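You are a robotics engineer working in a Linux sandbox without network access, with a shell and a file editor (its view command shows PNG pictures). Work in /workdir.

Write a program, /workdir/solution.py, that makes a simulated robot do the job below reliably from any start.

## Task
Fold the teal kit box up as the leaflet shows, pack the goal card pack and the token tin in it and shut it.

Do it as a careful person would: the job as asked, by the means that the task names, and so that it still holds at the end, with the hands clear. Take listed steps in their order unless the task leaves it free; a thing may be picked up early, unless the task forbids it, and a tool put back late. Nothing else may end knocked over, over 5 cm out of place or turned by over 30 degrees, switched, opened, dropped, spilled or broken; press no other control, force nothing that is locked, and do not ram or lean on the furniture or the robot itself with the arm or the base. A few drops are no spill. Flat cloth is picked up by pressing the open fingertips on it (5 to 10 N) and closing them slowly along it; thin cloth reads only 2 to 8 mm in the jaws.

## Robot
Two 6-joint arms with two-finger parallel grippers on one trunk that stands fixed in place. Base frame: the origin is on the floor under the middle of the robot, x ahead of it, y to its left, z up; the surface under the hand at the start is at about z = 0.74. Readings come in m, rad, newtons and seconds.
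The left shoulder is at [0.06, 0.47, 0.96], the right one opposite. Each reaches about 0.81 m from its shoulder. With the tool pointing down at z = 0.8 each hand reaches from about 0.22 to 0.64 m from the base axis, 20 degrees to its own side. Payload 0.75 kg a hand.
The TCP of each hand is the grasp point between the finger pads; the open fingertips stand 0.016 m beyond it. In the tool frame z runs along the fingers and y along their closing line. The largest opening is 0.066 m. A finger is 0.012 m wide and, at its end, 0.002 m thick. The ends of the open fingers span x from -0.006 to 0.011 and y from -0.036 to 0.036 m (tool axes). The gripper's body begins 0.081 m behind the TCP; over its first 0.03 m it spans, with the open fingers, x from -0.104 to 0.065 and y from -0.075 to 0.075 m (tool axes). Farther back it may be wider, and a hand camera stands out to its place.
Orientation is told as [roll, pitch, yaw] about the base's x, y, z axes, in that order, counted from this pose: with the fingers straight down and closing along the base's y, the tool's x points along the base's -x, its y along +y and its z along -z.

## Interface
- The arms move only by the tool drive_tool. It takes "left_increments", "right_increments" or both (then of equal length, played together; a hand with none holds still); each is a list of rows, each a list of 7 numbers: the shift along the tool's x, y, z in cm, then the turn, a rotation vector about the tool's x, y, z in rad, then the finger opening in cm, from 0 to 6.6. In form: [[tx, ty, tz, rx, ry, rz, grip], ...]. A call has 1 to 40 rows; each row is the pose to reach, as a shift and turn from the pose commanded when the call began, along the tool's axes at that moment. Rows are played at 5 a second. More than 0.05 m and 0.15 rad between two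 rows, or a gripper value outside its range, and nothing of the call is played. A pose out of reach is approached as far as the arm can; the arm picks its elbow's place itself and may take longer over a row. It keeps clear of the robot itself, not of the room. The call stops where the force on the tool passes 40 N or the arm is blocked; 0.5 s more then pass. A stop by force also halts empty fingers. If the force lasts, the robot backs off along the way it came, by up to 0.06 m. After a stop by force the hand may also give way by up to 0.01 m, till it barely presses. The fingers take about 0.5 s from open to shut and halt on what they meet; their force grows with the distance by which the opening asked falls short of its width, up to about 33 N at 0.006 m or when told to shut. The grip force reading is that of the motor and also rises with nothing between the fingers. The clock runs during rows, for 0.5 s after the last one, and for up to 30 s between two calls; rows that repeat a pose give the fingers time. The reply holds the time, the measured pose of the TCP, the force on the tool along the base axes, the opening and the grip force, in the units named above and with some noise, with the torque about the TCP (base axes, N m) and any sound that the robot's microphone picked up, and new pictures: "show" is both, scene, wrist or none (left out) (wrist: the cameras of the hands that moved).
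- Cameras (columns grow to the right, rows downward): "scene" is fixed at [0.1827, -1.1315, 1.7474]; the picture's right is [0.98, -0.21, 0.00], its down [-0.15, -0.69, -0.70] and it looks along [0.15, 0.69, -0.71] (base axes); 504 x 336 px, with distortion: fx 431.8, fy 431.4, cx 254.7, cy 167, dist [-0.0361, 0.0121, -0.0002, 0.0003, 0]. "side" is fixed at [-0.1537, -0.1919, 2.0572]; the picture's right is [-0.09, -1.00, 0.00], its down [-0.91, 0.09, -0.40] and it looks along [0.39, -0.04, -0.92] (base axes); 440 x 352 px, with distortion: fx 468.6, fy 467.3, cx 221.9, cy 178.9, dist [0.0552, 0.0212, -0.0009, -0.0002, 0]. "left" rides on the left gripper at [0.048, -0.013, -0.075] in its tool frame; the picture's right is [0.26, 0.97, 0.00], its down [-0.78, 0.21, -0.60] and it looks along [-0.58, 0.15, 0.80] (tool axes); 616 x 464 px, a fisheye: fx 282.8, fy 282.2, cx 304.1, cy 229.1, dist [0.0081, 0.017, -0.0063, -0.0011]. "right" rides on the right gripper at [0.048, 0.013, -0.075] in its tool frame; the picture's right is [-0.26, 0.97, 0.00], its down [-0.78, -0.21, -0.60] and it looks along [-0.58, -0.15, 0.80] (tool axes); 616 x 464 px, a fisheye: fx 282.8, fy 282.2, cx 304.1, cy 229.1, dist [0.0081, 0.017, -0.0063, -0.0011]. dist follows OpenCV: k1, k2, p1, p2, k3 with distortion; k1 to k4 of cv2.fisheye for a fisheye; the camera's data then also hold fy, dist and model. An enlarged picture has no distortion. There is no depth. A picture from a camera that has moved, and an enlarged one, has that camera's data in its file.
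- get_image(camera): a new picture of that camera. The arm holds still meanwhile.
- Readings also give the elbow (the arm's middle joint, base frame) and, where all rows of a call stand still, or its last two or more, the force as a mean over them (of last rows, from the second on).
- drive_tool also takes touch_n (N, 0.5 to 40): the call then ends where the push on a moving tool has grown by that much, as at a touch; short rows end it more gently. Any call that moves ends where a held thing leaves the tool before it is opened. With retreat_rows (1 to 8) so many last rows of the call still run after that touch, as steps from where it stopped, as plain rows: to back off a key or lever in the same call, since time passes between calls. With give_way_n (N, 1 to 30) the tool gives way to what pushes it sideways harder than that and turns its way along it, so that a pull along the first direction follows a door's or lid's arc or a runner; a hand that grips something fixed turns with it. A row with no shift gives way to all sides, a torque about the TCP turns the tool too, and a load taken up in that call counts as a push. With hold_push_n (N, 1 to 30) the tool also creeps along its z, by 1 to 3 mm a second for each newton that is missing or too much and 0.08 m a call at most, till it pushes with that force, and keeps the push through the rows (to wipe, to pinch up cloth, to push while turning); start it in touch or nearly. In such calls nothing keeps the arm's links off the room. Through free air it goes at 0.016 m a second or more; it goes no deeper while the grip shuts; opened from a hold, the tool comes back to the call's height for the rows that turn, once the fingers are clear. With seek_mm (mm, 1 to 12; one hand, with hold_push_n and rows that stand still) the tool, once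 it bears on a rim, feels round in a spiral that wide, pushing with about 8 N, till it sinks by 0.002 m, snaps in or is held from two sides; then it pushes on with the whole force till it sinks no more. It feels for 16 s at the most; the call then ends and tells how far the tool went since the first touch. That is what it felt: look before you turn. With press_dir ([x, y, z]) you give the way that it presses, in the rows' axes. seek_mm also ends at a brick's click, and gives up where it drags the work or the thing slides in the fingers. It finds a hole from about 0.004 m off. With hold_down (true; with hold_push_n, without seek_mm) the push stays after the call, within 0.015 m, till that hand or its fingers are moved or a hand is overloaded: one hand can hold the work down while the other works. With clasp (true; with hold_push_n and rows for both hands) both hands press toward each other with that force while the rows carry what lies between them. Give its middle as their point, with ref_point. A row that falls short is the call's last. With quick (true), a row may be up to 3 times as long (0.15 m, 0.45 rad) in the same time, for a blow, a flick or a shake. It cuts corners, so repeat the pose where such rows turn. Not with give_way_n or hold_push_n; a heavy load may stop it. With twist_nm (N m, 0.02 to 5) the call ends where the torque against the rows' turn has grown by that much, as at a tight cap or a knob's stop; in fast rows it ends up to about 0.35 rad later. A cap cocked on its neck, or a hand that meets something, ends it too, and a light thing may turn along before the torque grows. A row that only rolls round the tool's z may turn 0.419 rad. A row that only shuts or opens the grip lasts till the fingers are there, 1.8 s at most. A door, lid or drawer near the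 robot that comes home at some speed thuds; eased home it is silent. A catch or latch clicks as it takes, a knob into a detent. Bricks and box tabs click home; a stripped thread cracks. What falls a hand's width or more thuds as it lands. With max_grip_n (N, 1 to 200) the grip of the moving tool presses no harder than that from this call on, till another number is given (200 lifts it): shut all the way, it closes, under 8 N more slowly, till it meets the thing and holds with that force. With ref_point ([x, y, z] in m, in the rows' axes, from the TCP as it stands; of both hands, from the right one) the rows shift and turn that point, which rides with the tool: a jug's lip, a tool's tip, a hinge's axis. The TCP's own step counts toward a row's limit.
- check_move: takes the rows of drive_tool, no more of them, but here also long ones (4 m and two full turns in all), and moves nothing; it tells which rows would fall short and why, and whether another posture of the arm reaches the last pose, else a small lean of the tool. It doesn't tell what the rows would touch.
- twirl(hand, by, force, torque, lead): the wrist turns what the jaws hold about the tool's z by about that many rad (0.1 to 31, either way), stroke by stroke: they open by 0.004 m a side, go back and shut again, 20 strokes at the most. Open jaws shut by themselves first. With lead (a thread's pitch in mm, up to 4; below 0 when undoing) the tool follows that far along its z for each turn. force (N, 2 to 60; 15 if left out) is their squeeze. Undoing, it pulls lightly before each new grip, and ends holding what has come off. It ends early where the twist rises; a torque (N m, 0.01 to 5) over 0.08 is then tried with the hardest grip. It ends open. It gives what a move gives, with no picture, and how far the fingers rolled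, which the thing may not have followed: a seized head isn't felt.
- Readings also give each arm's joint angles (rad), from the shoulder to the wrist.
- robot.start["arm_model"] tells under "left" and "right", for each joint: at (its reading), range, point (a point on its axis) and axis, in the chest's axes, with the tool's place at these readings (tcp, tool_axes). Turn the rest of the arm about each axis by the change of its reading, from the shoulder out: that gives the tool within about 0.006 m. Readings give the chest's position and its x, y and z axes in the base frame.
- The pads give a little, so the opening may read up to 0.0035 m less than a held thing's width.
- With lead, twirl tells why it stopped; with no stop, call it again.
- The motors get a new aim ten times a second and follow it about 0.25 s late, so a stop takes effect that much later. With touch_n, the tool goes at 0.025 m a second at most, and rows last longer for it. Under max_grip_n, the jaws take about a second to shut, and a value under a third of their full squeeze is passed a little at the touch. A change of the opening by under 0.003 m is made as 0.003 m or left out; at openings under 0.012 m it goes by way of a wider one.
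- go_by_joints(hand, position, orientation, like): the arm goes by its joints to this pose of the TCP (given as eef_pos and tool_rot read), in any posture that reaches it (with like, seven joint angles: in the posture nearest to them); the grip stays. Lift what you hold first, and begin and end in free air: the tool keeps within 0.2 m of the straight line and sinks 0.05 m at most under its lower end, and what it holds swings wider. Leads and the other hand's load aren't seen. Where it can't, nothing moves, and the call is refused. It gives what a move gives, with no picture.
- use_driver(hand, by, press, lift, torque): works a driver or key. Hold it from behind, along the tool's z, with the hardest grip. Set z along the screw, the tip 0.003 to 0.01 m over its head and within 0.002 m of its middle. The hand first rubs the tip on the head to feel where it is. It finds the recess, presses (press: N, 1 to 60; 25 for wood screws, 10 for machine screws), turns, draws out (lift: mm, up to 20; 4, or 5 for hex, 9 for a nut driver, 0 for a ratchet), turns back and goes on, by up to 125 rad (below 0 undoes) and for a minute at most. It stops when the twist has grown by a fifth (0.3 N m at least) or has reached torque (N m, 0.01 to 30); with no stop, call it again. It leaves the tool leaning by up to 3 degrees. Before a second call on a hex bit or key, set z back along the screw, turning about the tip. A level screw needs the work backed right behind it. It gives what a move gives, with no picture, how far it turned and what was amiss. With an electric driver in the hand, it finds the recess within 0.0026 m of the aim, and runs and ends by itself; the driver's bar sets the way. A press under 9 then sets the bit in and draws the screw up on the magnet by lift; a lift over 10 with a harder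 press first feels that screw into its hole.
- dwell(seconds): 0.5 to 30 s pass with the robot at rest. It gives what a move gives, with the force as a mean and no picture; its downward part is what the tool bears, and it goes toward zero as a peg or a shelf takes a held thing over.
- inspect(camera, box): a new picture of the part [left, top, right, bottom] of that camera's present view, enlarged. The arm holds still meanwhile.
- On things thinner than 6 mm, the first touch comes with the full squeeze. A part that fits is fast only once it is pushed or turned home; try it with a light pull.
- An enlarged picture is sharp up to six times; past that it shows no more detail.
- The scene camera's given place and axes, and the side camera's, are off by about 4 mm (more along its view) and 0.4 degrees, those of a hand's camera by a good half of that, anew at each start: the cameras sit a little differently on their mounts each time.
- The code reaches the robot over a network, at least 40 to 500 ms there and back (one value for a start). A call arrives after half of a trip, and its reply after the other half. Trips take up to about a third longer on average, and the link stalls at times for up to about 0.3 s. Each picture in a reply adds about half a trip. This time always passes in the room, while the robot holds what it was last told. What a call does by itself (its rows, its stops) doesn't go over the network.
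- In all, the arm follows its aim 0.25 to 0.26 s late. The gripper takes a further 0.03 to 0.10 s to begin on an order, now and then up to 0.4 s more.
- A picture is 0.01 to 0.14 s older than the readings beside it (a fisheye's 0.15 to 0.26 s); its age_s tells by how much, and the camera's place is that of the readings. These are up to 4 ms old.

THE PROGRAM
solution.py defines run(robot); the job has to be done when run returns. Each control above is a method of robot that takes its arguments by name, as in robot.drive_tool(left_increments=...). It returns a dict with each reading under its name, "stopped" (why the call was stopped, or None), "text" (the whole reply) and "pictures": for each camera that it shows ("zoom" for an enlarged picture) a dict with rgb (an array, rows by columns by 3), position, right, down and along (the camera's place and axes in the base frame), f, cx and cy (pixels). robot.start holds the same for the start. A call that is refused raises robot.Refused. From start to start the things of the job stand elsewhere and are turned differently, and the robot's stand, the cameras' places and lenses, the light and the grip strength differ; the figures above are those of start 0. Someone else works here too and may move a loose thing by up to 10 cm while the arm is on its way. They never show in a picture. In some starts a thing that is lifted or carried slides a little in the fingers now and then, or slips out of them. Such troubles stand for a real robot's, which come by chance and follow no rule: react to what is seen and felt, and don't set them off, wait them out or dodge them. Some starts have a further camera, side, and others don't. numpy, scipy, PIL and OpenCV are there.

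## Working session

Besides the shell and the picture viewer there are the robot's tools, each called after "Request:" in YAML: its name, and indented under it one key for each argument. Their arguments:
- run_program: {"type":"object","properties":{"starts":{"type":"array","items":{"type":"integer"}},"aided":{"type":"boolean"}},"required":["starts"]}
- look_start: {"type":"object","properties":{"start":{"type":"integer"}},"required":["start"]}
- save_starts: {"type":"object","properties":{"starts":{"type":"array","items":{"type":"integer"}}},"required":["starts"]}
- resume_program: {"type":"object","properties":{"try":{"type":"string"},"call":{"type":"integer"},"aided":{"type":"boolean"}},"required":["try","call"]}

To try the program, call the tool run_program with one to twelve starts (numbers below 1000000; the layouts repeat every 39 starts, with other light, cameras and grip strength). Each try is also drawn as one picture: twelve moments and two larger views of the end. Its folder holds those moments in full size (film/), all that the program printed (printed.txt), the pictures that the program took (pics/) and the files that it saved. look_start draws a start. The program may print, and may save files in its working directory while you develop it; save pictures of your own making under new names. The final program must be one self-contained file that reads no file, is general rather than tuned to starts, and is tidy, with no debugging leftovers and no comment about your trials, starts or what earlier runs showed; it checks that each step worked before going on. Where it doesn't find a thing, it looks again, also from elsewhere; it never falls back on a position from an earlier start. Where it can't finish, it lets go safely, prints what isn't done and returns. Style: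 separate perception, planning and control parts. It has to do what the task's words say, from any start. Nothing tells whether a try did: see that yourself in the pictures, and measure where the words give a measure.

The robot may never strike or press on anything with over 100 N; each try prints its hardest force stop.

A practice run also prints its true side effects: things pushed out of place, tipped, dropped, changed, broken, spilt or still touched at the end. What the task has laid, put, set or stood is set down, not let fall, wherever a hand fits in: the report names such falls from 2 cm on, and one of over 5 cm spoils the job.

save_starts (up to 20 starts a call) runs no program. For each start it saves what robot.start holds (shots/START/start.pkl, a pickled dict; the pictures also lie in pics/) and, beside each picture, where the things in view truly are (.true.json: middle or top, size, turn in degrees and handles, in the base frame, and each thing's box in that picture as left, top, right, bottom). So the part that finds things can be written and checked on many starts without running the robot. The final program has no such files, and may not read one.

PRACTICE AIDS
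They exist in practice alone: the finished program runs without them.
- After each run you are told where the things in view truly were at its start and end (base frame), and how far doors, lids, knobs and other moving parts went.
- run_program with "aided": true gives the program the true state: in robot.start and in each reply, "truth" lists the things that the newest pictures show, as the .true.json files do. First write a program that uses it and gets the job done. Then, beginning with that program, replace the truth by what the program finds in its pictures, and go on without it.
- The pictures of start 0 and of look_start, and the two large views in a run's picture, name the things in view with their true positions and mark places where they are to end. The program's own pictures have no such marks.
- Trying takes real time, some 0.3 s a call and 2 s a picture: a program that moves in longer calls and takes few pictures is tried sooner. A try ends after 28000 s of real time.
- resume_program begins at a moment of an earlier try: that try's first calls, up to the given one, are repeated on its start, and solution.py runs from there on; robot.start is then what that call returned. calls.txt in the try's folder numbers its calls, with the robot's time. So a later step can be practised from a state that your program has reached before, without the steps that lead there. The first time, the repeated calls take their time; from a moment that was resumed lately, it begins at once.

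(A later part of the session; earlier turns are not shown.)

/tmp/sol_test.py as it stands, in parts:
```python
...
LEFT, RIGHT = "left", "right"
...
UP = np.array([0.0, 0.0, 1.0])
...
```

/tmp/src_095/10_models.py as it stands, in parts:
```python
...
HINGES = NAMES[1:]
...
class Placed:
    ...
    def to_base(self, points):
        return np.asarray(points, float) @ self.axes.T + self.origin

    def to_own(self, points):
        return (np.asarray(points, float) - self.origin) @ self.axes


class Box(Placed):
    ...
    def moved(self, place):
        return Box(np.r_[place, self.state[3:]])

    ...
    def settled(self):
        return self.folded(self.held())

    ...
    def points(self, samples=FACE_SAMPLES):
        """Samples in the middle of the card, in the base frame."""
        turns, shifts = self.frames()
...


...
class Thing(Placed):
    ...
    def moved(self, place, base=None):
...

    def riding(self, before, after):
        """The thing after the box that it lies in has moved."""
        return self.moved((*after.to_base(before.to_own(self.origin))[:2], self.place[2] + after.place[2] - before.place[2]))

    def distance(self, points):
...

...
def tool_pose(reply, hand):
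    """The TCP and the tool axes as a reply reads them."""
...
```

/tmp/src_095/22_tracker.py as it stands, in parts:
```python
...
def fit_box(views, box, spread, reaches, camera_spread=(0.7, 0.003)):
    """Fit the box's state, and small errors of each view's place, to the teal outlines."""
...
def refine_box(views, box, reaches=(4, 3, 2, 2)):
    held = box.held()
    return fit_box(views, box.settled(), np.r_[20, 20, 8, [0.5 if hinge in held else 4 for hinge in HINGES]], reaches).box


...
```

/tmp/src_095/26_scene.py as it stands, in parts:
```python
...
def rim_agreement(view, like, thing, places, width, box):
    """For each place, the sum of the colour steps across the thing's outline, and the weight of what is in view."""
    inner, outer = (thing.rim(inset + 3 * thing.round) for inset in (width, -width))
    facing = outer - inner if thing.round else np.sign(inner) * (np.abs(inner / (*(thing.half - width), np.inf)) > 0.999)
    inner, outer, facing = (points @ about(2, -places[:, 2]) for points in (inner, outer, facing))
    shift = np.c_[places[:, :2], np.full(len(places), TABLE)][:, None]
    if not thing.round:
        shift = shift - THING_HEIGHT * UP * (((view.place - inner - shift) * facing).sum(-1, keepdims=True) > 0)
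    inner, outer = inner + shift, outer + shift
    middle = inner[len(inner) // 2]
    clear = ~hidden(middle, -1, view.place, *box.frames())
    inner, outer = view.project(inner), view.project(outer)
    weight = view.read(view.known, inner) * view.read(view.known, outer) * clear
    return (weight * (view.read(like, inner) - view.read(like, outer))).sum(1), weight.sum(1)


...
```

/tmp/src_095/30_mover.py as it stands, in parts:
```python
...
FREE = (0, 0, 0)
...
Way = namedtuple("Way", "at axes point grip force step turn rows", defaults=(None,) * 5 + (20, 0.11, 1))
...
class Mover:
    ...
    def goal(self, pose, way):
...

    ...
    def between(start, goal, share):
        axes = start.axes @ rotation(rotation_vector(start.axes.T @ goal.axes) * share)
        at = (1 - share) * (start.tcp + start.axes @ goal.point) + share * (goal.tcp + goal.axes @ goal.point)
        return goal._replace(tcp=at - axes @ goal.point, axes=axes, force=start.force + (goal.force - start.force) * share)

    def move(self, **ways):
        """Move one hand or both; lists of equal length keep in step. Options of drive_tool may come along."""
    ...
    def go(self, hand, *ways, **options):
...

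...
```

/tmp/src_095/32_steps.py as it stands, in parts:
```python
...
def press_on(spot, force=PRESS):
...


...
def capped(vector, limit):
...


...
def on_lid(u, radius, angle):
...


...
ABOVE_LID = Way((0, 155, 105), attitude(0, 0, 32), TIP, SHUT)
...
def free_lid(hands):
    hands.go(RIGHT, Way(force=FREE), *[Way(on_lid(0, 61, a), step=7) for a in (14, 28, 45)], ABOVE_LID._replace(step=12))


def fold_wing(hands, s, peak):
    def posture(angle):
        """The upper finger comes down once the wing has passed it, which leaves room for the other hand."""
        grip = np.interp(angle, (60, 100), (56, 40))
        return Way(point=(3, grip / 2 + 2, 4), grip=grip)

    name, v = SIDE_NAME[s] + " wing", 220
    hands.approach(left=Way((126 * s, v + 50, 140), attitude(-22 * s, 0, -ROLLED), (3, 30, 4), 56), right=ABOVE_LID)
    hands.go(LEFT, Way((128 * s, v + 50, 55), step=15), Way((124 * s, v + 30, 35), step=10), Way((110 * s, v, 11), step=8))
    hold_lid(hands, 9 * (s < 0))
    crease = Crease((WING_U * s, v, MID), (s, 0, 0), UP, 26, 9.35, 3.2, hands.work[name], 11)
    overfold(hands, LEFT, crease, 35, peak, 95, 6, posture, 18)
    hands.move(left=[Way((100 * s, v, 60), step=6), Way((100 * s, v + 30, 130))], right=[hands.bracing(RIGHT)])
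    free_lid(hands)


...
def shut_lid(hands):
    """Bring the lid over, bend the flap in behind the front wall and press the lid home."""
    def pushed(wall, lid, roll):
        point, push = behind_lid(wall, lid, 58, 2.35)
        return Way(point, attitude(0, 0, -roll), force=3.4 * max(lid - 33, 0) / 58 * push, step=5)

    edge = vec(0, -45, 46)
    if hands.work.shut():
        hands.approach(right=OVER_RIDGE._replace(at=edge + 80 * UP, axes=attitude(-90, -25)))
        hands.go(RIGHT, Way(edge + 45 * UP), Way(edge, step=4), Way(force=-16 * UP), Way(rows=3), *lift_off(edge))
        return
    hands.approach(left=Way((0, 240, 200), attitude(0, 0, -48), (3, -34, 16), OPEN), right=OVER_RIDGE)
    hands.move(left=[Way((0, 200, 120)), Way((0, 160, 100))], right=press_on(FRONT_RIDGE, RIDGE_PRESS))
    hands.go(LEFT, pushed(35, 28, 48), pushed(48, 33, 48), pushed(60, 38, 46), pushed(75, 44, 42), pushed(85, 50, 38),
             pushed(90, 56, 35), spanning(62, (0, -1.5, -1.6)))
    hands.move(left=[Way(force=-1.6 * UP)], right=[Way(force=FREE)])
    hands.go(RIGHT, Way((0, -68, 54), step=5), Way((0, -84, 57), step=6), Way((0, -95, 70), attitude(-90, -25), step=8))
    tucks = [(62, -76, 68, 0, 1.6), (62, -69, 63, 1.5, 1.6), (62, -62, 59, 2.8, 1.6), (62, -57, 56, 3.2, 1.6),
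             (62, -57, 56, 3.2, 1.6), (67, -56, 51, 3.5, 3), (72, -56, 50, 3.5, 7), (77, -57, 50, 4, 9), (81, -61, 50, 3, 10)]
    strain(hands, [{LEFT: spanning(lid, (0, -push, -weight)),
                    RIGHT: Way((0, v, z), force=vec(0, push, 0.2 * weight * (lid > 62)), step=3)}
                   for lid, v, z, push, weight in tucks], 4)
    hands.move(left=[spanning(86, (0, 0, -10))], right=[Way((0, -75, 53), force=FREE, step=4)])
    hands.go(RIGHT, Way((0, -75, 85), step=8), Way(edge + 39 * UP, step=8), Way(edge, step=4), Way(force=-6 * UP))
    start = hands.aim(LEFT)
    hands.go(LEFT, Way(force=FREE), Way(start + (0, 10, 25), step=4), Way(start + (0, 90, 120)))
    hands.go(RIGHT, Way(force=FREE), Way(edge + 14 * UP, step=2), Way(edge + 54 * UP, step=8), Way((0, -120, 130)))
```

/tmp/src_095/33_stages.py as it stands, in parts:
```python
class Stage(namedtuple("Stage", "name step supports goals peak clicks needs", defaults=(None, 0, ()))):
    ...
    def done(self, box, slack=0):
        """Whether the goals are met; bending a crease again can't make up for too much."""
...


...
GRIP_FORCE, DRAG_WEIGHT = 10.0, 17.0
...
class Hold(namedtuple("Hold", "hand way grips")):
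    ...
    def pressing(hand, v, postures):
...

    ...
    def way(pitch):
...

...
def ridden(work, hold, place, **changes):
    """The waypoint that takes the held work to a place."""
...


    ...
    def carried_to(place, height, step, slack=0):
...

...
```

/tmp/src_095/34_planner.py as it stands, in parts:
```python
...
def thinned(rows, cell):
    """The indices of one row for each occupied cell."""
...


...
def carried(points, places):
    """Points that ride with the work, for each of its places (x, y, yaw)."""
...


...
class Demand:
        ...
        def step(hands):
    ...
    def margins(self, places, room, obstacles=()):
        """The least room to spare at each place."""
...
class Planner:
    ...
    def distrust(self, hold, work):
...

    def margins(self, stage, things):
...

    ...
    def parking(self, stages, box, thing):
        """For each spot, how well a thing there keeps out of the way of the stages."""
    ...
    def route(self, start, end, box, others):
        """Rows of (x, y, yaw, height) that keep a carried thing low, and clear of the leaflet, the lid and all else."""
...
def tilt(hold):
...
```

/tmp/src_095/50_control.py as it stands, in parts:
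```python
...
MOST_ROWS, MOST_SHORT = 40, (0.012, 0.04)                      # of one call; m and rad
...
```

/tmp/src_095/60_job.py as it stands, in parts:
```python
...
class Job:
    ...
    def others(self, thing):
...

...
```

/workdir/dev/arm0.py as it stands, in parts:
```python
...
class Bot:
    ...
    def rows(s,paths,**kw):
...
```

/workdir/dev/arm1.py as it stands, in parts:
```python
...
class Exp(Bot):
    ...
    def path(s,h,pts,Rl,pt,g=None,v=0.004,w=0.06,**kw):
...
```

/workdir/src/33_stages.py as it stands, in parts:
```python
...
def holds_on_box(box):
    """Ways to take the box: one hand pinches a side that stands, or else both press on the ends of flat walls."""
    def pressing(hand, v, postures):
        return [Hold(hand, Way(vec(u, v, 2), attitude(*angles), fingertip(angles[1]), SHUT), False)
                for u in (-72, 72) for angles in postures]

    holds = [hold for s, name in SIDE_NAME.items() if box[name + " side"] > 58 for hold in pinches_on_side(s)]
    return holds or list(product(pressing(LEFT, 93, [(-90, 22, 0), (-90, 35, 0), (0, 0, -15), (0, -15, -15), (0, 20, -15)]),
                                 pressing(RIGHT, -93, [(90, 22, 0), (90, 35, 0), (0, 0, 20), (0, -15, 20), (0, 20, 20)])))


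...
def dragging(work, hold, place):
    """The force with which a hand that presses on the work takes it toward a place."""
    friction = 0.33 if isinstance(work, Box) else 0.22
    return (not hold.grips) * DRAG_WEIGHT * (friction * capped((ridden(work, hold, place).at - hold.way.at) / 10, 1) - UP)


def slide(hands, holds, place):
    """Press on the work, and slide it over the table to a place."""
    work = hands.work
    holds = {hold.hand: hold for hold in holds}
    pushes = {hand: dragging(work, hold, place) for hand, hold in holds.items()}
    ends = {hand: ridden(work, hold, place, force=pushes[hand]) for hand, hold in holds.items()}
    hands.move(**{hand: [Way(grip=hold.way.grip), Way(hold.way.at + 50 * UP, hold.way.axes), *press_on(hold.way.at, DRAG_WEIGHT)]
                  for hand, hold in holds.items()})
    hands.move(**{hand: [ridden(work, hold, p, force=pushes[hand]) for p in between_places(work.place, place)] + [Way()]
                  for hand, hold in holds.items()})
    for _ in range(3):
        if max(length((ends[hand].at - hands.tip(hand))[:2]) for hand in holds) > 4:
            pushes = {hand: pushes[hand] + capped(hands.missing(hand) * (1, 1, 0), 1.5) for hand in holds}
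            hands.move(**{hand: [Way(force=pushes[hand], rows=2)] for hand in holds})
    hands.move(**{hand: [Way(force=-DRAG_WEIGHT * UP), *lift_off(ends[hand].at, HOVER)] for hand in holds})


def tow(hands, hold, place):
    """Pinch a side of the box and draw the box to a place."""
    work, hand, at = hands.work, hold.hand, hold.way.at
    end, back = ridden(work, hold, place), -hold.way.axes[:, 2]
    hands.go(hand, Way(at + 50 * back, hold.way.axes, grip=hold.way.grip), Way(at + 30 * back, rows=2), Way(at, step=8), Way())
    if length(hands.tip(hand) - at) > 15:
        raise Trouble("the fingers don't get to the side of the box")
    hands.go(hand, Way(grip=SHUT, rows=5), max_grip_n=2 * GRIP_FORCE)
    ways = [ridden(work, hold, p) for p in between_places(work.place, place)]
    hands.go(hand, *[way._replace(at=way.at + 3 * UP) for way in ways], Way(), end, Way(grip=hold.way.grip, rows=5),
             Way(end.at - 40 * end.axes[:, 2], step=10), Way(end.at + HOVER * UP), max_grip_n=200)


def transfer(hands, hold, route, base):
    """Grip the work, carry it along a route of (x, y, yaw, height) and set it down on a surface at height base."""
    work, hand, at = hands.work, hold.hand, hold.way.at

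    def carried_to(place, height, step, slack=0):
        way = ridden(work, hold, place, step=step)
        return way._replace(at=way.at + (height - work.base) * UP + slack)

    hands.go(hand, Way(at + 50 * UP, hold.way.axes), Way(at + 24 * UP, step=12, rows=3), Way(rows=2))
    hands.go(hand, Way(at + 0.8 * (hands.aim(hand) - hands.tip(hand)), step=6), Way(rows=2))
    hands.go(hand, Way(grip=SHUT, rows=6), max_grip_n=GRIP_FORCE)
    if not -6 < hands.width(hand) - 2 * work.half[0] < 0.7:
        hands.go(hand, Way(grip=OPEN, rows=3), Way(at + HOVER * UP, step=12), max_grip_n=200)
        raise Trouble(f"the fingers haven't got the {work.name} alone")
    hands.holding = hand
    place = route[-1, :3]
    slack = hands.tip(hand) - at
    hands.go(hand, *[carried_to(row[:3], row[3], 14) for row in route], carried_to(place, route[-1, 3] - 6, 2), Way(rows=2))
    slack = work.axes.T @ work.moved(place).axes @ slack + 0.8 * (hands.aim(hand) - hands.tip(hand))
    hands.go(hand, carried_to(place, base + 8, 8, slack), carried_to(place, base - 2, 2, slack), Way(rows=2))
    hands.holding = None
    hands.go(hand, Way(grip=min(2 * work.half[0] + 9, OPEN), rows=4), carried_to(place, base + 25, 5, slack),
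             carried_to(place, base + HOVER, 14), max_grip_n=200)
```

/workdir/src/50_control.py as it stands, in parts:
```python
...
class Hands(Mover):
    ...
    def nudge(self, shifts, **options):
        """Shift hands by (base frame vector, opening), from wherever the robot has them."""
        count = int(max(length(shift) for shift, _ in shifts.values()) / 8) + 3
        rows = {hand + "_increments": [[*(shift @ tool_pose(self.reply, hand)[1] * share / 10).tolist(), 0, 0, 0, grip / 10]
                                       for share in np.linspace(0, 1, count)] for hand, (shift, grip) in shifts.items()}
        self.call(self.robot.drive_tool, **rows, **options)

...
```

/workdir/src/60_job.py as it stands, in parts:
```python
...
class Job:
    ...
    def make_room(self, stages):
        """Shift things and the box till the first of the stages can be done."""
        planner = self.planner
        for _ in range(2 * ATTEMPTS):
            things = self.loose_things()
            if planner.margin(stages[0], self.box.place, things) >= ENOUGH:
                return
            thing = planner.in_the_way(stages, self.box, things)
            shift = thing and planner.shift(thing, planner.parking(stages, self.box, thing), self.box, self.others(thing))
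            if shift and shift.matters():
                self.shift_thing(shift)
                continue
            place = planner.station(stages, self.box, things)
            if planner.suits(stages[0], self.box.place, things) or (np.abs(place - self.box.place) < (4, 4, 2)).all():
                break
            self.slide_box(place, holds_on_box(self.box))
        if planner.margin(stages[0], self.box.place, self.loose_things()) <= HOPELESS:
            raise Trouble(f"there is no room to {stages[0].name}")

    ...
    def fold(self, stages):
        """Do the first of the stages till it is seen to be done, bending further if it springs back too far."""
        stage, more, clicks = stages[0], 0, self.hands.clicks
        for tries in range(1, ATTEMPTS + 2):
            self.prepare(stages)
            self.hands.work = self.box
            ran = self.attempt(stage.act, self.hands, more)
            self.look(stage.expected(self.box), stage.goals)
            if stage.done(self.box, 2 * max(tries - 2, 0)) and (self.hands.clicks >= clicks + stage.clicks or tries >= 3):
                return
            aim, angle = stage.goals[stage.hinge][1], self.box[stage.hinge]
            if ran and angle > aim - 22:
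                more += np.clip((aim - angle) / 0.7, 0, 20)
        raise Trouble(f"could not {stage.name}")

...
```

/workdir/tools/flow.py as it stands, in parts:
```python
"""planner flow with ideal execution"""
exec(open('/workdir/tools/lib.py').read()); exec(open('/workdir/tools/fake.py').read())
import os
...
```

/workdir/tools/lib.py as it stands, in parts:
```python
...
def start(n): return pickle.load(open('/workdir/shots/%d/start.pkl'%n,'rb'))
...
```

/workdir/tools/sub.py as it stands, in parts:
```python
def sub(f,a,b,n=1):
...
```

```bash
cd /workdir && cat src/34_planner.py
```

```text
# ======================================================================================
# Planning: where on the table each step can be done
# ======================================================================================

PLACES = np.array(list(product(np.arange(250, 461, 14), np.arange(-200, 181, 14), np.arange(-42, 43, 6))), float)
SPOTS = np.array(list(product(np.arange(260, 641, 20), np.arange(-440, 321, 20), np.arange(0, 360, 30))), float)
ENOUGH, HOPELESS = 4.0, -12.0     # room to spare
BERTHS = {PACK.name: 27.0, TIN.name: -38.0}
LEAD = vec(5, 5, 0.8)       # mm by which a command leads the hand for each newton that it exerts


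class Rehearsal(Mover):
    """Records the poses of a step without a robot."""

    def __init__(self, work):
        super().__init__()
        self.work, self.poses = work, {hand: [] for hand in HANDS}

    def play(self, paths, **_):
        for hand, path in paths.items():
            self.poses[hand] += path
            self.pose[hand] = path[-1]

    def approach(self, **ways):
        self.play({hand: [self.goal(self.pose[hand], way)] for hand, way in ways.items()})

    def tip(self, hand):
        return self.aim(hand)

    def width(self, hand):
        return self.pose[hand].grip

    def load(self, hand):
        return length(self.pose[hand].force)

    def missing(self, _):
        return np.zeros(3)


def thinned(rows, cell):
    """The indices of one row for each occupied cell."""
    return np.unique(np.round(rows / cell), axis=0, return_index=True)[1]


def hand_points(pose):
    ribs = [np.linspace(finger[:4], finger[4:], 5).reshape(-1, 3) for finger in fingers(pose.grip)]
    bar = np.linspace(GRIPPER_BODY[0:8:2], GRIPPER_BODY[1:8:2], 5).reshape(-1, 3)
    return np.vstack([*ribs, bar, GRIPPER_BODY[8:]]) @ pose.axes.T + pose.tcp


def reach_margin(hand, tcp, axes):
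    """How far poses are from the arm's limits, at 3 mm for a degree."""
    joints = inverse(hand, tcp, axes) / DEG
    low, high = vec(-170, -100, 22, -168, 13, -168), vec(170, 67, 160, 168, 122, 168)
    return 3 * np.minimum(joints - low, high - joints).min(-1)


def carried(points, places):
    """Points that ride with the work, for each of its places (x, y, yaw)."""
    moved = points @ about(2, -places[:, 2]) + np.c_[places[:, :2], np.zeros(len(places))][:, None]
    return moved.astype(np.float32)


class Walls:
    """The box as an obstacle: its panels from some height up, and the space under them."""

    def __init__(self, box, lowest=8):
        points = np.vstack([box.points(), box.outline()])
        points = points[points[:, 2] > TABLE + lowest]
        points = np.vstack([points - depth * UP for depth in range(0, 170, 8)])
        self.tree = cKDTree(points[points[:, 2] > TABLE])

    def distance(self, points):
        return np.minimum(self.tree.query(points, distance_upper_bound=50)[0], 50)


class Demand:
    """What moves ask of the work's place: reach for the arms, free room, and table under some of its points."""

    def __init__(self, step, work, supports=((0, 0),), solid=True):
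        rehearsal = Rehearsal(work.moved((0, 0, 0)))
        step(rehearsal)
        self.poses, cloud, commanded = {}, [rehearsal.work.outline()] if solid else [], []
        for hand, poses in rehearsal.poses.items():
            if poses:
                tcp, axes = np.array([pose.tcp for pose in poses]), np.array([pose.axes for pose in poses])
                keep = thinned(np.c_[tcp, 200 * axes[..., 2], 100 * axes[..., 0]], 30)
                self.poses[hand] = tcp[keep], axes[keep]
                cloud += [hand_points(pose) for pose in poses]
                commanded += [hand_points(pose) + LEAD * pose.force for pose in poses]
        self.cloud, commanded = (points[thinned(points, 16 if solid else 1)] for points in map(np.vstack, (cloud, commanded)))
        self.commanded = commanded[commanded[:, 2] < TABLE + 130]
        self.low = self.cloud[self.cloud[:, 2] < TABLE + 45]
        if solid:
            low = np.vstack([rehearsal.work.footprint(), self.low])
            self.low = low[thinned(low, 16)]
        self.supports = np.array([(*point, TABLE) for point in supports], float)

    @classmethod
    def of_hold(cls, hold, work, force=FREE):
        def step(hands):
            hands.approach(**{hold.hand: hover(hold)})
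            hands.approach(**{hold.hand: hold.way._replace(force=force)})
        return cls(step, work, solid=False)

    def margins(self, places, room, obstacles=()):
        """The least room to spare at each place."""
        turns = about(2, places[:, 2])[:, None]
        margins = np.min([reach_margin(hand, carried(tcp, places), turns @ axes).min(1)
                          for hand, (tcp, axes) in self.poses.items()], 0)
        margins = np.minimum(margins, room.support(carried(self.supports, places)).min(1))
        for clearance, points in ((body_clearance, self.commanded), (room.clearance, self.cloud)):
            good = margins > HOPELESS
            margins[good] = np.minimum(margins[good], clearance(carried(points, places[good])).min(1))
        return self.among(margins, places, obstacles)

    def among(self, margins, places, obstacles):
        margins = margins.copy()
        for obstacle in obstacles:
            good = margins > HOPELESS
            points, weight = (self.cloud, 3) if isinstance(obstacle, Walls) else (self.low, 1)
            margins[good] = np.minimum(margins[good], weight * (obstacle.distance(carried(points, places[good])).min(1) - 6))
        return margins


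def alike(thing, place):
    """All places at which the thing lies just the same."""
    return np.array([place + (0, 0, turn) for turn in range(0, 360, 30 if thing.round else 180)])


def toward(first, last):
    """The last place, with its yaw counted the short way from the first."""
    return vec(*last[:2], first[2] + wrap(last[2] - first[2]))


def risk(margin):
    """What little room to spare takes off a plan's score."""
    return 2 * np.maximum(6 - margin, 0)


class Shift(namedtuple("Shift", "score thing hold place base")):
    """A planned shift: the thing (turned as the hold needs it), and the place and height where it ends."""

    def matters(self):
        change = self.place - self.thing.place
        return length(change[:2]) > 15 or (abs(change[2]) > 15 and not self.thing.round)


class Planner:
    """Chooses places for the box, and ways to get it and the other things where they are needed."""

    def __init__(self, room):
        self.room, self.demands, self.maps, self.failures = room, {}, {}, Counter()
        box = Box()
        for stage in STAGES:
            self.demands[stage.name] = Demand(stage.act, box, stage.supports)
            self.maps[stage.name] = self.demands[stage.name].margins(PLACES, room)
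            box = stage.expected(box)

    def learn(self, holds, before, after, place, ran):
        """Note holds that have failed to get something near to its place, so that others are tried."""
        if not ran or length(after.place[:2] - place[:2]) > max(20, length(before.place[:2] - place[:2]) / 2):
            self.failures.update(hold.kind(before) for hold in holds)

    def distrust(self, hold, work):
        return 9 * self.failures[hold.kind(work)]

    def margins(self, stage, things):
        return self.demands[stage.name].among(self.maps[stage.name], PLACES, things)

    def margin(self, stage, place, things):
        return self.demands[stage.name].margins(place[None], self.room, things)[0]

    def suits(self, stage, place, things):
        """Whether the box can stay where it is."""
        margin = self.margin(stage, place, things)
        return margin >= min(ENOUGH, self.margins(stage, things).max() - 8) and margin > HOPELESS

    def station(self, stages, box, things):
        """A place that suits the first stage and as many as possible of those after it, with a free way to it."""
        score = self.margins(stages[0], things)
        wanted = min(14, score.max() - 3)
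        for stage in stages[1:]:
            both = np.minimum(score, self.margins(stage, things))
            if both.max() < wanted:
                break
            score = both
        score = np.minimum(score, 26) - 0.02 * length(PLACES[:, :2] - box.place[:2]) - 0.08 * np.abs(PLACES[:, 2])
        outline = box.moved((0, 0, 0)).outline()[::3]
        outline = np.vstack([outline, outline * (1, 1, 0) + TABLE * UP])

        def way_there(i):
            swept = carried(outline, between_places(box.place, PLACES[i], 20)[1:])
            return min(self.room.clearance(swept).min(), *[thing.distance(swept).min() - 6 for thing in things], 0)

        place = PLACES[max(np.argsort(-score)[:80], key=lambda i: score[i] + way_there(i))]
        around = place + np.array(list(product((0, -4, 4, -8, 8), (0, -4, 4, -8, 8), (0, -3, 3))))
        return around[np.minimum(self.demands[stages[0].name].margins(around, self.room, things), 10).argmax()]

    def in_the_way(self, stages, box, things):
        """The thing that lies on the box or leaves too little room for one of the stages, if any."""
        for thing in things:
            if thing.distance(box.footprint()).min() < -8:
                return thing
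        for stage in stages:
            free = self.maps[stage.name].max()
            if things and self.margins(stage, things).max() < min(free - 6, 3):
                return min(things, key=lambda thing: self.margins(stage, [thing]).max())
        return None

    def box_move(self, options, box, place, things):
        """The best of some sets of holds for sliding the box to a place, and how far they should take it."""
        holds = {id(hold): hold for holds in options for hold in holds}
        walls = Walls(box.moved((0, 0, 0)), 52 if options[0][0].grips else 8)

        def margin(hold, end):
            demand = Demand.of_hold(hold, box, dragging(box, hold, end))
            gap = walls.distance(demand.cloud).min()
            from_walls = 2 * (gap - 12) if hold.grips else 5 * (gap - 2)
            least = demand.margins(between_places(box.place, end, 30), self.room, things).min()
            return min(least, from_walls, 15) - 0.05 * tilt(hold) - self.distrust(hold, box)

        moves = []
        for end, detour in ((place, 0), (box.place + 0.55 * (place - box.place), 12)):
            margins = {key: margin(hold, end) for key, hold in holds.items()}
            for option in options:
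                scores = [margins[id(hold)] for hold in option]
                moves.append((0.8 * min(scores) + 0.2 * max(scores) - detour, option, end))
            if max(move[0] for move in moves) > -8:
                break
        return max(moves, key=lambda move: move[0])[1:]

    def parking(self, stages, box, thing):
        """For each spot, how well a thing there keeps out of the way of the stages."""
        clouds = [box.footprint()]
        for i, stage in enumerate(stages):
            if not self.suits(stage, box.place, []):
                box = box.moved(self.station(stages[i:], box, []))
            clouds.append(carried(self.demands[stage.name].low, box.place[None])[0])
        tree = cKDTree(np.vstack(clouds)[:, :2])
        rims = carried(thing.rim(count=12), SPOTS)[..., :2]
        return np.minimum(tree.query(rims)[0].min(1), tree.query(SPOTS[:, :2])[0] - min(thing.half)) / 2 - 4

    def shift(self, thing, values, box, others):
        """The best way to get a thing to a spot, given the value of each spot."""
        obstacles = [Walls(box), *others]
        flat = thing.moved((0, 0, 0), 0)
        values = np.minimum(np.minimum(values, 14), self.lying(flat, SPOTS, box, others))
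        spots, values = SPOTS[values > 2 * HOPELESS], values[values > 2 * HOPELESS]
        options = []
        for hold in grips_on(thing) + holds_on_top(thing) * int(thing.base == 0):
            demand, starts = Demand.of_hold(hold, thing), alike(thing, thing.place)
            at_starts = demand.margins(starts, self.room, obstacles)
            if at_starts.max() > HOPELESS:
                at_spots = demand.margins(spots, self.room, obstacles)
                for start, at_start in zip(starts, at_starts):
                    turns = np.abs(wrap(spots[:, 2] - start[2]))
                    gains = values - 0.012 * length(spots[:, :2] - start[:2]) - 0.03 * turns - 0.04 * tilt(hold) \
                        - 6 * (not hold.grips) - 99 * (turns > (130 if hold.grips else 65)) - self.distrust(hold, thing)
                    scores = gains - risk(np.minimum(at_spots, at_start))
                    options += [(scores[i], gains[i], hold, demand, start, toward(start, spots[i]))
                                for i in np.argsort(-scores)[:8] if min(at_spots[i], at_start) > HOPELESS]
        best = None
        for score, gain, hold, demand, start, place in sorted(options, key=lambda option: -option[0])[:400]:
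            if best and best.score >= score:
                break
            margin = self.on_the_way(thing.moved(start), hold, demand, place, box, others)
            score = min(score, gain - risk(margin))
            if margin > HOPELESS and (not best or score > best.score):
                best = Shift(score, thing.moved(start), hold, place, 0.0)
        return best

    def on_the_way(self, thing, hold, demand, place, box, others):
        """The least room that a thing and the hand have to spare while it is shifted."""
        flat = thing.moved((0, 0, 0), 0)
        if hold.grips:
            path, obstacles = self.route(thing.place, place, box, others)[::2, :3], [Walls(box, 50)]
            room = self.room.clearance(carried(flat.outline(), path)).min(1)
        else:
            path, obstacles = between_places(thing.place, place, 25), [Walls(box), *others]
            room = self.lying(flat, path, box, others)
        return min(demand.margins(path, self.room, obstacles).min(), 3 * (room.min() - min(room[0], 0)) + 10)

    def lying(self, thing, places, box, others):
        """The room that a thing would have round it on the table."""
        rims = carried(thing.moved((0, 0, 0)).outline()[48::3], places)
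        return np.min([self.room.clearance(rims), self.room.support(rims) - 10,
                       *[obstacle.distance(rims) - 14 for obstacle in (Walls(box, 0), *others)]], 0).min(1)

    @staticmethod
    def berth(thing, box, others):
        """A thing's place in the box, which is its usual one unless something lies there, and the gap round it."""
        reach, usual = vec(69, 52) - thing.half, vec(BERTHS[thing.name], 0)
        spots = np.array([usual, *product(*(np.linspace(-r, r, 15) for r in reach))])
        places = np.c_[box.to_base(np.c_[spots, np.zeros(len(spots))])[:, :2], np.full(len(spots), box.place[2])]
        rims = carried(thing.moved((0, 0, 0), 0).outline(), places)
        gaps = np.min([np.full(len(spots), 8.0), *[other.distance(rims).min(1) for other in others]], 0)
        best = (gaps - 0.02 * length(spots - usual)).argmax()
        return places[best], gaps[best]

    def packings(self, thing, target, box, others):
        """Holds that can set a thing down at its target in the box: margin, hold and place."""
        obstacles, inside = [Walls(box), *others], thing.moved(target, CARD)
        places = alike(thing, target)
        for hold, inside_hold in zip(grips_on(thing), grips_on(inside)):
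            demand = Demand.of_hold(inside_hold, inside)
            margins = demand.margins(places, self.room, obstacles)
            yield from ((margin, hold, place) for margin, place in zip(margins, places) if margin > -6)

    def packing(self, thing, target, box, others):
        """The best way to pack a thing from where it lies."""
        best, starts = None, alike(thing, thing.place)
        for margin, hold, place in self.packings(thing, target, box, others):
            demand = Demand.of_hold(hold, thing)
            for start, at_start in zip(starts, demand.margins(starts, self.room, [Walls(box), *others])):
                end = toward(start, place)
                score = min(margin + 6, at_start, 20) - 0.02 * abs(end[2] - start[2]) - 0.04 * tilt(hold) - self.distrust(hold, thing)
                if score > (best.score if best else HOPELESS):
                    score = min(score, self.on_the_way(thing.moved(start), hold, demand, end, box, others))
                if score > (best.score if best else HOPELESS):
                    best = Shift(score, thing.moved(start), hold, end, CARD)
        return best

    def staging(self, thing, target, box, others):
        """For each spot, how well a thing could be packed from there."""
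        values, flat, at_spots = np.full(len(SPOTS), -99.0), thing.moved((0, 0, 0), 0), {}
        for margin, hold, place in list(self.packings(flat, target, box, others)):
            if id(hold) not in at_spots:
                at_spots[id(hold)] = Demand.of_hold(hold, flat).margins(SPOTS, self.room, [Walls(box), *others])
            turns = np.abs(wrap(SPOTS[:, 2] - place[2]))
            values = np.maximum(values, np.minimum(at_spots[id(hold)] - 8, margin + 6) - 99 * (turns > 95))
        values = values.reshape(-1, 12)
        return np.max([np.roll(values, k, 1) for k in range(0, 12, 1 if thing.round else 6)], 0).ravel()

    def route(self, start, end, box, others):
        """Rows of (x, y, yaw, height) that keep a carried thing low, and clear of the leaflet, the lid and all else."""
        corners, yaw = [start, end], (start[2] + end[2]) / 2
        bend = vec(self.room.leaflet_foot - 95, self.room.leaflet_edge + 90, yaw)
        u, v, _ = box.to_own((*start[:2], TABLE))
        if min(start[1], end[1]) < bend[1] - 60 and max(start[0], end[0]) > bend[0] + 30:
            corners.insert(1, bend)
        elif v > 30 and u > FLOOR_U and length(end[:2] - box.place[:2]) < FLOOR_U:
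            corners[1:1] = [vec(*box.to_base((PASSING, at, 0))[:2], start[2]) for at in (max(v - 30, 20), 20)]
        places = np.vstack([between_places(a, b, 14) for a, b in zip(corners, corners[1:])])
        points = np.vstack([box.points(), box.outline(), *[other.outline() for other in others]])
        points = points[points[:, 2] < TABLE + 50]
        near = length(places[:, None, :2] - points[:, :2]) < 78
        return np.c_[places, 11 + np.where(near, points[:, 2] - TABLE, 0).max(1)]


def tilt(hold):
    return np.arccos(-hold.way.axes[2, 2]) / DEG
```

```bash
cd /workdir && cat > /tmp/wrap.py <<'EOF'
import sys
sys.path.insert(0,'/workdir/tools')
from sub import sub
sub('src/10_models.py','''        return self.moved((*after.to_base(before.to_own(self.origin))[:2], self.place[2] + after.place[2] - before.place[2]))
''','''        x, y, _ = after.to_base(before.to_own(self.origin))
        return self.moved((x, y, self.place[2] + after.place[2] - before.place[2]))
''')
sub('src/22_tracker.py','''    return fit_box(views, box.settled(), np.r_[20, 20, 8, [0.5 if hinge in held else 4 for hinge in HINGES]], reaches).box
''','''    spreads = np.r_[20, 20, 8, [0.5 if hinge in held else 4 for hinge in HINGES]]
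    return fit_box(views, box.settled(), spreads, reaches).box
''')
sub('src/26_scene.py','''    facing = outer - inner if thing.round else np.sign(inner) * (np.abs(inner / (*(thing.half - width), np.inf)) > 0.999)
''','''    on_edge = np.abs(inner / (*(thing.half - width), np.inf)) > 0.999
    facing = outer - inner if thing.round else np.sign(inner) * on_edge
''')
sub('src/30_mover.py','''        return goal._replace(tcp=at - axes @ goal.point, axes=axes, force=start.force + (goal.force - start.force) * share)
''','''        force = (1 - share) * start.force + share * goal.force
        return goal._replace(tcp=at - axes @ goal.point, axes=axes, force=force)
''')
sub('src/32_steps.py','''    hands.go(RIGHT, Way(force=FREE), *[Way(on_lid(0, 61, a), step=7) for a in (14, 28, 45)], ABOVE_LID._replace(step=12))
''','''    hands.go(RIGHT, Way(force=FREE), *[Way(on_lid(0, 61, a), step=7) for a in (14, 28, 45)],
             ABOVE_LID._replace(step=12))
''')
sub('src/32_steps.py','''    hands.go(LEFT, Way((128 * s, v + 50, 55), step=15), Way((124 * s, v + 30, 35), step=10), Way((110 * s, v, 11), step=8))
''','''    hands.go(LEFT, Way((128 * s, v + 50, 55), step=15), Way((124 * s, v + 30, 35), step=10),
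             Way((110 * s, v, 11), step=8))
''')
sub('src/32_steps.py','''             (62, -57, 56, 3.2, 1.6), (67, -56, 51, 3.5, 3), (72, -56, 50, 3.5, 7), (77, -57, 50, 4, 9), (81, -61, 50, 3, 10)]
''','''             (62, -57, 56, 3.2, 1.6), (67, -56, 51, 3.5, 3), (72, -56, 50, 3.5, 7), (77, -57, 50, 4, 9),
             (81, -61, 50, 3, 10)]
''')
sub('src/33_stages.py','''    return holds or list(product(pressing(LEFT, 93, [(-90, 22, 0), (-90, 35, 0), (0, 0, -15), (0, -15, -15), (0, 20, -15)]),
                                 pressing(RIGHT, -93, [(90, 22, 0), (90, 35, 0), (0, 0, 20), (0, -15, 20), (0, 20, 20)])))
''','''    back = pressing(LEFT, 93, [(-90, 22, 0), (-90, 35, 0), (0, 0, -15), (0, -15, -15), (0, 20, -15)])
    front = pressing(RIGHT, -93, [(90, 22, 0), (90, 35, 0), (0, 0, 20), (0, -15, 20), (0, 20, 20)])
    return holds or list(product(back, front))
''')
sub('src/33_stages.py','''    return (not hold.grips) * DRAG_WEIGHT * (friction * capped((ridden(work, hold, place).at - hold.way.at) / 10, 1) - UP)
''','''    heading = capped((ridden(work, hold, place).at - hold.way.at) / 10, 1)
    return (not hold.grips) * DRAG_WEIGHT * (friction * heading - UP)
''')
sub('src/33_stages.py','''    hands.move(**{hand: [Way(grip=hold.way.grip), Way(hold.way.at + 50 * UP, hold.way.axes), *press_on(hold.way.at, DRAG_WEIGHT)]
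                  for hand, hold in holds.items()})
''','''    hands.move(**{hand: [Way(grip=hold.way.grip), Way(hold.way.at + 50 * UP, hold.way.axes),
                         *press_on(hold.way.at, DRAG_WEIGHT)] for hand, hold in holds.items()})
''')
sub('src/33_stages.py','''    hands.go(hand, Way(at + 50 * back, hold.way.axes, grip=hold.way.grip), Way(at + 30 * back, rows=2), Way(at, step=8), Way())
''','''    hands.go(hand, Way(at + 50 * back, hold.way.axes, grip=hold.way.grip), Way(at + 30 * back, rows=2),
             Way(at, step=8), Way())
''')
sub('src/33_stages.py','''    hands.go(hand, *[carried_to(row[:3], row[3], 14) for row in route], carried_to(place, route[-1, 3] - 6, 2), Way(rows=2))
''','''    hands.go(hand, *[carried_to(row[:3], row[3], 14) for row in route], carried_to(place, route[-1, 3] - 6, 2),
             Way(rows=2))
''')
sub('src/34_planner.py','''        self.cloud, commanded = (points[thinned(points, 16 if solid else 1)] for points in map(np.vstack, (cloud, commanded)))
''','''        cell = 16 if solid else 1
        self.cloud, commanded = (points[thinned(points, cell)] for points in map(np.vstack, (cloud, commanded)))
''')
sub('src/34_planner.py','''            margins[good] = np.minimum(margins[good], weight * (obstacle.distance(carried(points, places[good])).min(1) - 6))
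''','''            gaps = obstacle.distance(carried(points, places[good])).min(1)
            margins[good] = np.minimum(margins[good], weight * (gaps - 6))
''')
sub('src/34_planner.py','''                score = min(margin + 6, at_start, 20) - 0.02 * abs(end[2] - start[2]) - 0.04 * tilt(hold) - self.distrust(hold, thing)
''','''                cost = 0.02 * abs(end[2] - start[2]) + 0.04 * tilt(hold) + self.distrust(hold, thing)
                score = min(margin + 6, at_start, 20) - cost
''')
sub('src/50_control.py','''        rows = {hand + "_increments": [[*(shift @ tool_pose(self.reply, hand)[1] * share / 10).tolist(), 0, 0, 0, grip / 10]
                                       for share in np.linspace(0, 1, count)] for hand, (shift, grip) in shifts.items()}
''','''        rows = {}
        for hand, (shift, grip) in shifts.items():
            steps = np.linspace(0, shift @ tool_pose(self.reply, hand)[1] / 10, count)
            rows[hand + "_increments"] = [[*step.tolist(), 0, 0, 0, grip / 10] for step in steps]
''')
sub('src/50_control.py','''        shortfalls = np.array(re.findall(r"short by ([\\d.]+) m and ([\\d.]+) rad", self.reply["text"]), float).reshape(-1, 2)
        if stop or (shortfalls > MOST_SHORT).any():
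''','''        shortfalls = re.findall(r"short by ([\\d.]+) m and ([\\d.]+) rad", self.reply["text"])
        if stop or (np.array(shortfalls, float).reshape(-1, 2) > MOST_SHORT).any():
''')
sub('src/60_job.py','''            shift = thing and planner.shift(thing, planner.parking(stages, self.box, thing), self.box, self.others(thing))
''','''            shift = thing and planner.shift(thing, planner.parking(stages, self.box, thing), self.box,
                                            self.others(thing))
''')
sub('src/60_job.py','''            if stage.done(self.box, 2 * max(tries - 2, 0)) and (self.hands.clicks >= clicks + stage.clicks or tries >= 3):
''','''            heard = self.hands.clicks >= clicks + stage.clicks
            if stage.done(self.box, 2 * max(tries - 2, 0)) and (heard or tries >= 3):
''')
EOF
python3 /tmp/wrap.py && python3 tools/build.py /tmp/sol_test.py && cat src/20_camera.py src/22_tracker.py
```

```text
lines 2395 unused []
long []
twice []
# ======================================================================================
# Perception
# ======================================================================================

class Calibration:
    """Errors of an arm's joint readings (6), of its camera's mount (3 + 3) and of its foot (3).

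    It also keeps the table's colour as that camera sees it.
    """

    SPREAD = np.repeat([0.02, 0.05, 3.0, 0.005, 2.5], 3)

    def __init__(self, hand, start):
        self.hand = hand
        self.errors = np.zeros(len(self.SPREAD))
        self.wood = np.ones(3)
        tcp, axes = tool_pose(start, hand)
        place, camera_axes = self.stated(start["pictures"][hand])
        self.mount = (place - tcp) @ axes, axes.T @ camera_axes

    @staticmethod
    def stated(picture):
        axes = np.array([picture["right"], picture["down"], picture["along"]]).T
        return 1000 * np.array(picture["position"]), Rotation.from_matrix(axes).as_matrix()

    def joints(self, picture):
        """The joint readings at which a picture was taken."""
        place, camera_axes = self.stated(picture)
        axes = camera_axes @ self.mount[1].T
        return inverse(self.hand, place - axes @ self.mount[0], axes)

    def tool(self, joints):
        """The true TCP and tool axes at given joint readings."""
        tcp, axes, _, _ = forward(self.hand, joints + self.errors[:6])
        return tcp + self.errors[12:], axes

    def readings(self, tcp, axes):
        """The joint readings at which the tool truly has this pose."""
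        return inverse(self.hand, tcp - self.errors[12:], axes) - self.errors[:6]

    def camera(self, joints):
        """The camera's true place and axes."""
        tcp, axes = self.tool(joints)
        return tcp + axes @ (self.mount[0] + self.errors[6:9]), axes @ rotation(self.errors[9:12]) @ self.mount[1]


class View:
    """A picture of a hand's fisheye camera with its colour maps."""

    def __init__(self, picture, calibration):
        self.hand, self.wood = calibration.hand, calibration.wood
        self.joints = calibration.joints(picture)
        self.place, self.axes = calibration.camera(self.joints)
        self.focal = vec(picture["f"], picture["fy"])
        self.centre = vec(picture["cx"], picture["cy"])
        self.distortion = picture["dist"]
        self.rgb = rgb = cv2.GaussianBlur(np.asarray(picture["rgb"], np.float32), (0, 0), 0.7)
        self.contrast = (rgb[..., 1] + rgb[..., 2]) / 2 - rgb[..., 0]
        self.teal = self.contrast / (rgb.mean(-1) + 12)
        self.known = self.unobstructed(calibration)
        self.cover = self.known * np.where(self.teal > 0.25, 1, -2)

    def unobstructed(self, calibration):
        """1 where neither the camera's own open fingers nor other dark robot parts are in the way."""
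        light = self.rgb.max(-1)
        dark = (light < 0.55 * np.median(light[:len(light) // 2])) & (self.teal < 0.25)
        blocked = cv2.morphologyEx(dark.astype(np.uint8), cv2.MORPH_OPEN, np.ones((9, 9), np.uint8))
        place, axes = calibration.mount[0] + calibration.errors[6:9], calibration.mount[1]
        for finger in fingers(OPEN):
            ribs = np.linspace(finger[:4], finger[4:] + (finger[4:] - finger[:4]) * 0.3, 12).reshape(-1, 3)
            hull = cv2.convexHull(self.pixels((ribs - place) @ axes).astype(np.int32))
            cv2.fillConvexPoly(blocked, hull, 1)
            cv2.polylines(blocked, [hull], True, 1, 12)
        return 1 - cv2.dilate(blocked, np.ones((7, 7), np.uint8)).astype(np.float32)

    def pixels(self, points):
        """Pixels of points that are given in the camera's own axes."""
        radius = np.hypot(points[..., 0], points[..., 1]) + 1e-9
        angle = np.arctan2(radius, points[..., 2])
        bent = angle * np.polyval([*self.distortion[::-1], 1], np.minimum(angle, 1.4) ** 2)
        return points[..., :2] * (bent / radius)[..., None] * self.focal + self.centre

    def project(self, points):
        return self.pixels((points - self.place) @ self.axes)

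    @staticmethod
    def read(image, pixels, order=1):
        return map_coordinates(image, [pixels[..., 1], pixels[..., 0]], order=order)


Fit = namedtuple("Fit", "box spread matched information")


def hidden(points, own, eye, turns, shifts):
    """Which points another panel hides from the eye."""
    covered = np.zeros(len(points), bool)
    for index, (turn, shift) in enumerate(zip(turns, shifts)):
        a, b = (points - shift) @ turn - MID * UP, (eye - shift) @ turn - MID * UP
        crossing = a + (b - a) * (a[:, 2] / (a[:, 2] - b[2] + 1e-9))[:, None]
        covered |= (a[:, 2] * np.sign(b[2]) < -0.5) & (own != index) & (outside_by(index, crossing) < 1)
    return covered


def visible_edges(view, box, samples=EDGE_SAMPLES):
    """Where the picture may step from teal to something else: panel, point, pixel, and normal away from the teal.

    That is at the outline of a face that the camera sees, and on both sides of a brown cut edge that it sees.
    """
    turns, shifts = box.frames()
    samples = samples[np.r_[box.state[3:], 90][samples[:, 5].astype(int)] > 35]
    samples, face = np.vstack([samples, samples]), np.repeat([1, -1], len(samples))[:, None]
    index = samples[:, 0].astype(int)
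    turn, shift = turns[index], shifts[index]
    points = np.einsum("nij,nj->ni", turn[..., :2], samples[:, 1:3]) + MID * (1 + face) * turn[..., 2] + shift
    along = np.einsum("nij,nj->ni", turn[..., :2], samples[:, 3:5])
    sight = (view.place - points) / length(view.place - points)[:, None]
    cut_seen = (samples[:, 5] < 0) & ((sight * np.cross(along, turn[..., 2])).sum(1) > 0.5)
    pixels = view.project(points)
    tangent = view.project(points + along) - pixels
    normal = face * np.c_[-tangent[:, 1], tangent[:, 0]] / (length(tangent)[:, None] + 1e-9)
    keep = (cut_seen | ((sight * face * turn[..., 2]).sum(1) > 0.12)) & (view.read(view.known, pixels) > 0.99)
    keep[keep] = ~hidden(points[keep], index[keep], view.place, turns, shifts)
    return index[keep], points[keep], pixels[keep], normal[keep]


def find_edges(view, pixels, normals, reach):
    """Along each normal, the offset of the nearest step from teal to not teal, and whether there is one."""
    steps = np.arange(-reach - 3, reach + 3.01, 0.5)
    line = pixels[:, None] + steps[None, :, None] * normals[:, None]
    teal, contrast, known = (view.read(image, line) for image in (view.teal, view.contrast, view.known))

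    def shifted(profile, by):
        return profile[:, 6 + by:profile.shape[1] - 6 + by]

    before, middle, after = (shifted(contrast, k - 1) - shifted(contrast, k + 1) for k in (-1, 0, 1))
    inner, outer = shifted(teal, -4), np.minimum(shifted(teal, 3), shifted(teal, 5))
    edge = (middle >= before) & (middle > after) & (inner > 0.25) & (outer < 0.5 * inner - 0.05)
    edge &= (middle > 0.12 * shifted(contrast, -4)) & (shifted(known, 0) > 0.99)
    offset = steps[6:-6] + 0.25 * (before - after) / np.minimum(before - 2 * middle + after, -1e-6)
    best = np.where(edge, np.abs(offset), 1e9).argmin(1)
    rows = np.arange(len(best))
    return offset[rows, best], edge[rows, best]


def fit_box(views, box, spread, reaches, camera_spread=(0.7, 0.003)):
    """Fit the box's state, and small errors of each view's place, to the teal outlines."""
    count = len(box.state)
    prior = np.r_[spread, np.tile(np.repeat(camera_spread, 3), len(views))] ** -2.0
    change, start = np.zeros(len(prior)), box.state
    for reach in reaches:
        turns, _ = box.frames()
        hinge_axes = np.array([turn @ vec(p.outward[1], -p.outward[0], 0)
                               for turn, p in zip(turns[1:], list(PANELS.values())[1:])])
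        pivots = box.points(np.array([(i + 1, *PANELS[name].hinge) for i, name in enumerate(HINGES)]))
        rows, offsets, panels = [], [], []
        for k, view in enumerate(views):
            index, points, pixels, normals = visible_edges(view, box)
            offset, found = find_edges(view, pixels, normals, reach)
            index, points, pixels, normals = index[found], points[found], pixels[found], normals[found]
            slope = np.stack([((view.project(points + e) - pixels) * normals).sum(1) for e in np.eye(3)], 1)
            row = np.zeros((len(points), len(prior)))
            row[:, :2] = slope[:, :2]
            row[:, 2] = (np.cross(UP, points - box.origin) * slope).sum(1) * DEG
            swing = np.cross(hinge_axes, points[:, None] - pivots)
            row[:, 3:count] = (swing * slope[:, None]).sum(2) * CARRIES[index] * DEG
            row[:, count + 6 * k:count + 6 * k + 6] = -np.c_[slope, np.cross(points - view.place, slope)]
            rows.append(row)
            offsets.append(offset[found])
            panels.append(index)
        rows, offsets, panels = np.vstack(rows), np.concatenate(offsets), np.concatenate(panels)
        step, scale = np.zeros(len(prior)), max(0.5, reach / 3)
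        for _ in range(6):
            miss = offsets - rows @ step
            weight = 1 / (1 + (miss / scale) ** 2) ** 2 / (2 * scale) ** 2
            information = rows.T @ (rows * weight[:, None])
            step = np.linalg.solve(information + np.diag(prior), rows.T @ (weight * offsets) - prior * change)
        change += step
        box = Box(start + change[:count])
        for view, (shift, turn) in zip(views, step[count:].reshape(-1, 2, 3)):
            view.place, view.axes = view.place + shift, rotation(turn) @ view.axes
    matched = np.bincount(panels[np.abs(offsets - rows @ step) < 1], minlength=len(NAMES))
    spread = np.sqrt(np.diag(np.linalg.inv(information + np.diag(prior))))[:count]
    return Fit(box, spread, matched, information[count:, count:])


def locate_box(views, box, span, swing, stages=3):
    """Coarse search for the place at which the box covers the most teal and the least table."""
    points = box.to_own(box.points()).astype(np.float32)
    step, turn_step = 18.0, 7.0
    for stage in range(stages):
        grid = np.arange(-(span // step), span // step + 1) * step
        shifts = np.array([(x, y, 0) for x in grid for y in grid], np.float32)
        chosen = points[::3] if stage == 0 else points
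        best = []
        for turn in np.arange(-(swing // turn_step), swing // turn_step + 1) * turn_step:
            cloud = chosen @ about(2, box.state[2] + turn).T + box.origin + shifts[:, None]
            score = sum(view.read(view.cover, view.project(cloud), 0).mean(1) for view in views) / len(views)
            score -= 0.0002 * (length(shifts) + 2 * abs(turn))
            best.append((score.max(), *shifts[score.argmax(), :2], turn))
        box = box.moved(box.place + max(best)[1:])
        span, swing, step, turn_step = 1.5 * step, 1.5 * turn_step, step / 2.5, turn_step / 2.5
    return box


def teal_share(views, box):
    """Of the places where the box should be seen, the share that is teal."""
    cover = np.concatenate([view.read(view.cover, view.project(box.points()), 0) for view in views])
    return (cover > 0).sum() / ((cover != 0).sum() + 1)


def silhouette(view, box):
    """The pixels that the box covers."""
    points, mask = box.outline(), np.zeros(view.teal.shape, np.uint8)
    pixels = np.round(8 * view.project(points)).astype(np.int32)
    for index in range(len(NAMES)):
        outline = pixels[EDGE_SAMPLES[:, 0] == index]
        cv2.fillPoly(mask, [outline], 1, shift=3)
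        cv2.polylines(mask, [outline], True, 1, 2, shift=3)
    return mask > 0


def agreement(views, box, hinges=HINGES):
    """The edges that are found on the panels beyond some hinges, less the area where box and teal differ."""
    moving = CARRIES[:, [HINGES.index(hinge) for hinge in hinges]].any(1)
    edges, score = EDGE_SAMPLES[moving[EDGE_SAMPLES[:, 0].astype(int)]], 0
    for view in views:
        _, _, pixels, normals = visible_edges(view, box, edges)
        offset, found = find_edges(view, pixels, normals, 2.5)
        score += (found / (1 + (offset / 2) ** 2)).sum()
        score -= view.known[silhouette(view, box) != (view.teal > 0.25)].sum() / 40
    return score


def scan_hinge(views, box, hinge, angles, pull=0.0):
    """Set a hinge to the angle that agrees best with the pictures; a pull holds it back."""
    return max((box.folded({hinge: angle}) for angle in angles),
               key=lambda trial: agreement(views, trial, [hinge]) - pull * abs(trial[hinge] - box[hinge]))


def refine_box(views, box, reaches=(4, 3, 2, 2)):
    held = box.held()
    spreads = np.r_[20, 20, 8, [0.5 if hinge in held else 4 for hinge in HINGES]]
    return fit_box(views, box.settled(), spreads, reaches).box


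def level_lid(views, box):
    """Measure the lid of a shut box by the angle at which both hands' cameras agree on its print."""
    grid = np.array(list(product([NAMES.index("lid")], np.arange(-70, 71, 2), np.arange(125, 240, 2))))

    def likeness(trial):
        points, prints, counts = trial.points(grid) + MID * UP, np.zeros((2, len(grid))), np.zeros((2, len(grid)))
        for view in views:
            pixels = view.project(points)
            known = view.read(view.known, pixels)
            prints[HANDS.index(view.hand)] += known * view.read(view.teal, pixels)
            counts[HANDS.index(view.hand)] += known
        seen = counts.min(0) > 0.9
        return np.corrcoef(prints[:, seen] / counts[:, seen])[0, 1] if seen.sum() > 500 else 0

    best = max((box.folded({"back wall": 87, "lid": angle}) for angle in range(66, 102)), key=likeness)
    return best if likeness(best) > 0.6 else box


def rescan(views, box, loose):
    """Try the loose hinges at any angle, and the free folds as if they had been knocked."""
    for hinge in loose:
        box = scan_hinge(views, box, hinge, np.arange(-8, 141, 4))
    for hinge in (*FRONT_EARS, *BACK_EARS, *WINGS, "flap"):
        if box[hinge] > 45 and hinge not in (*loose, *box.held()):
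            box = scan_hinge(views, box, hinge, box[hinge] + np.arange(-40, 21, 5), 0.5)
    return refine_box(views, box)


def track_box(views, guess, loose=()):
    """Find the box round a guess; where the front wall is among the loose hinges, it may not be rolled at all."""
    guesses = [guess]
    if "front wall" in loose:
        guesses += [guess.folded(dict.fromkeys((*SIDES, *FRONT_EARS), 80) | {"front wall": angle, "wall top": 0,
                                                                             "inner wall": 55}) for angle in (5, 45)]
    found = [refine_box(views, locate_box(views, trial, 126, 28), (8, 5, 3)) for trial in guesses]
    expected = refine_box(views, found[0])
    box = max([expected, *[rescan(views, box, loose) for box in found]],
              key=lambda box: agreement(views, box) + 5 * (box is expected))
    return level_lid(views, box) if box.shut() else box
```

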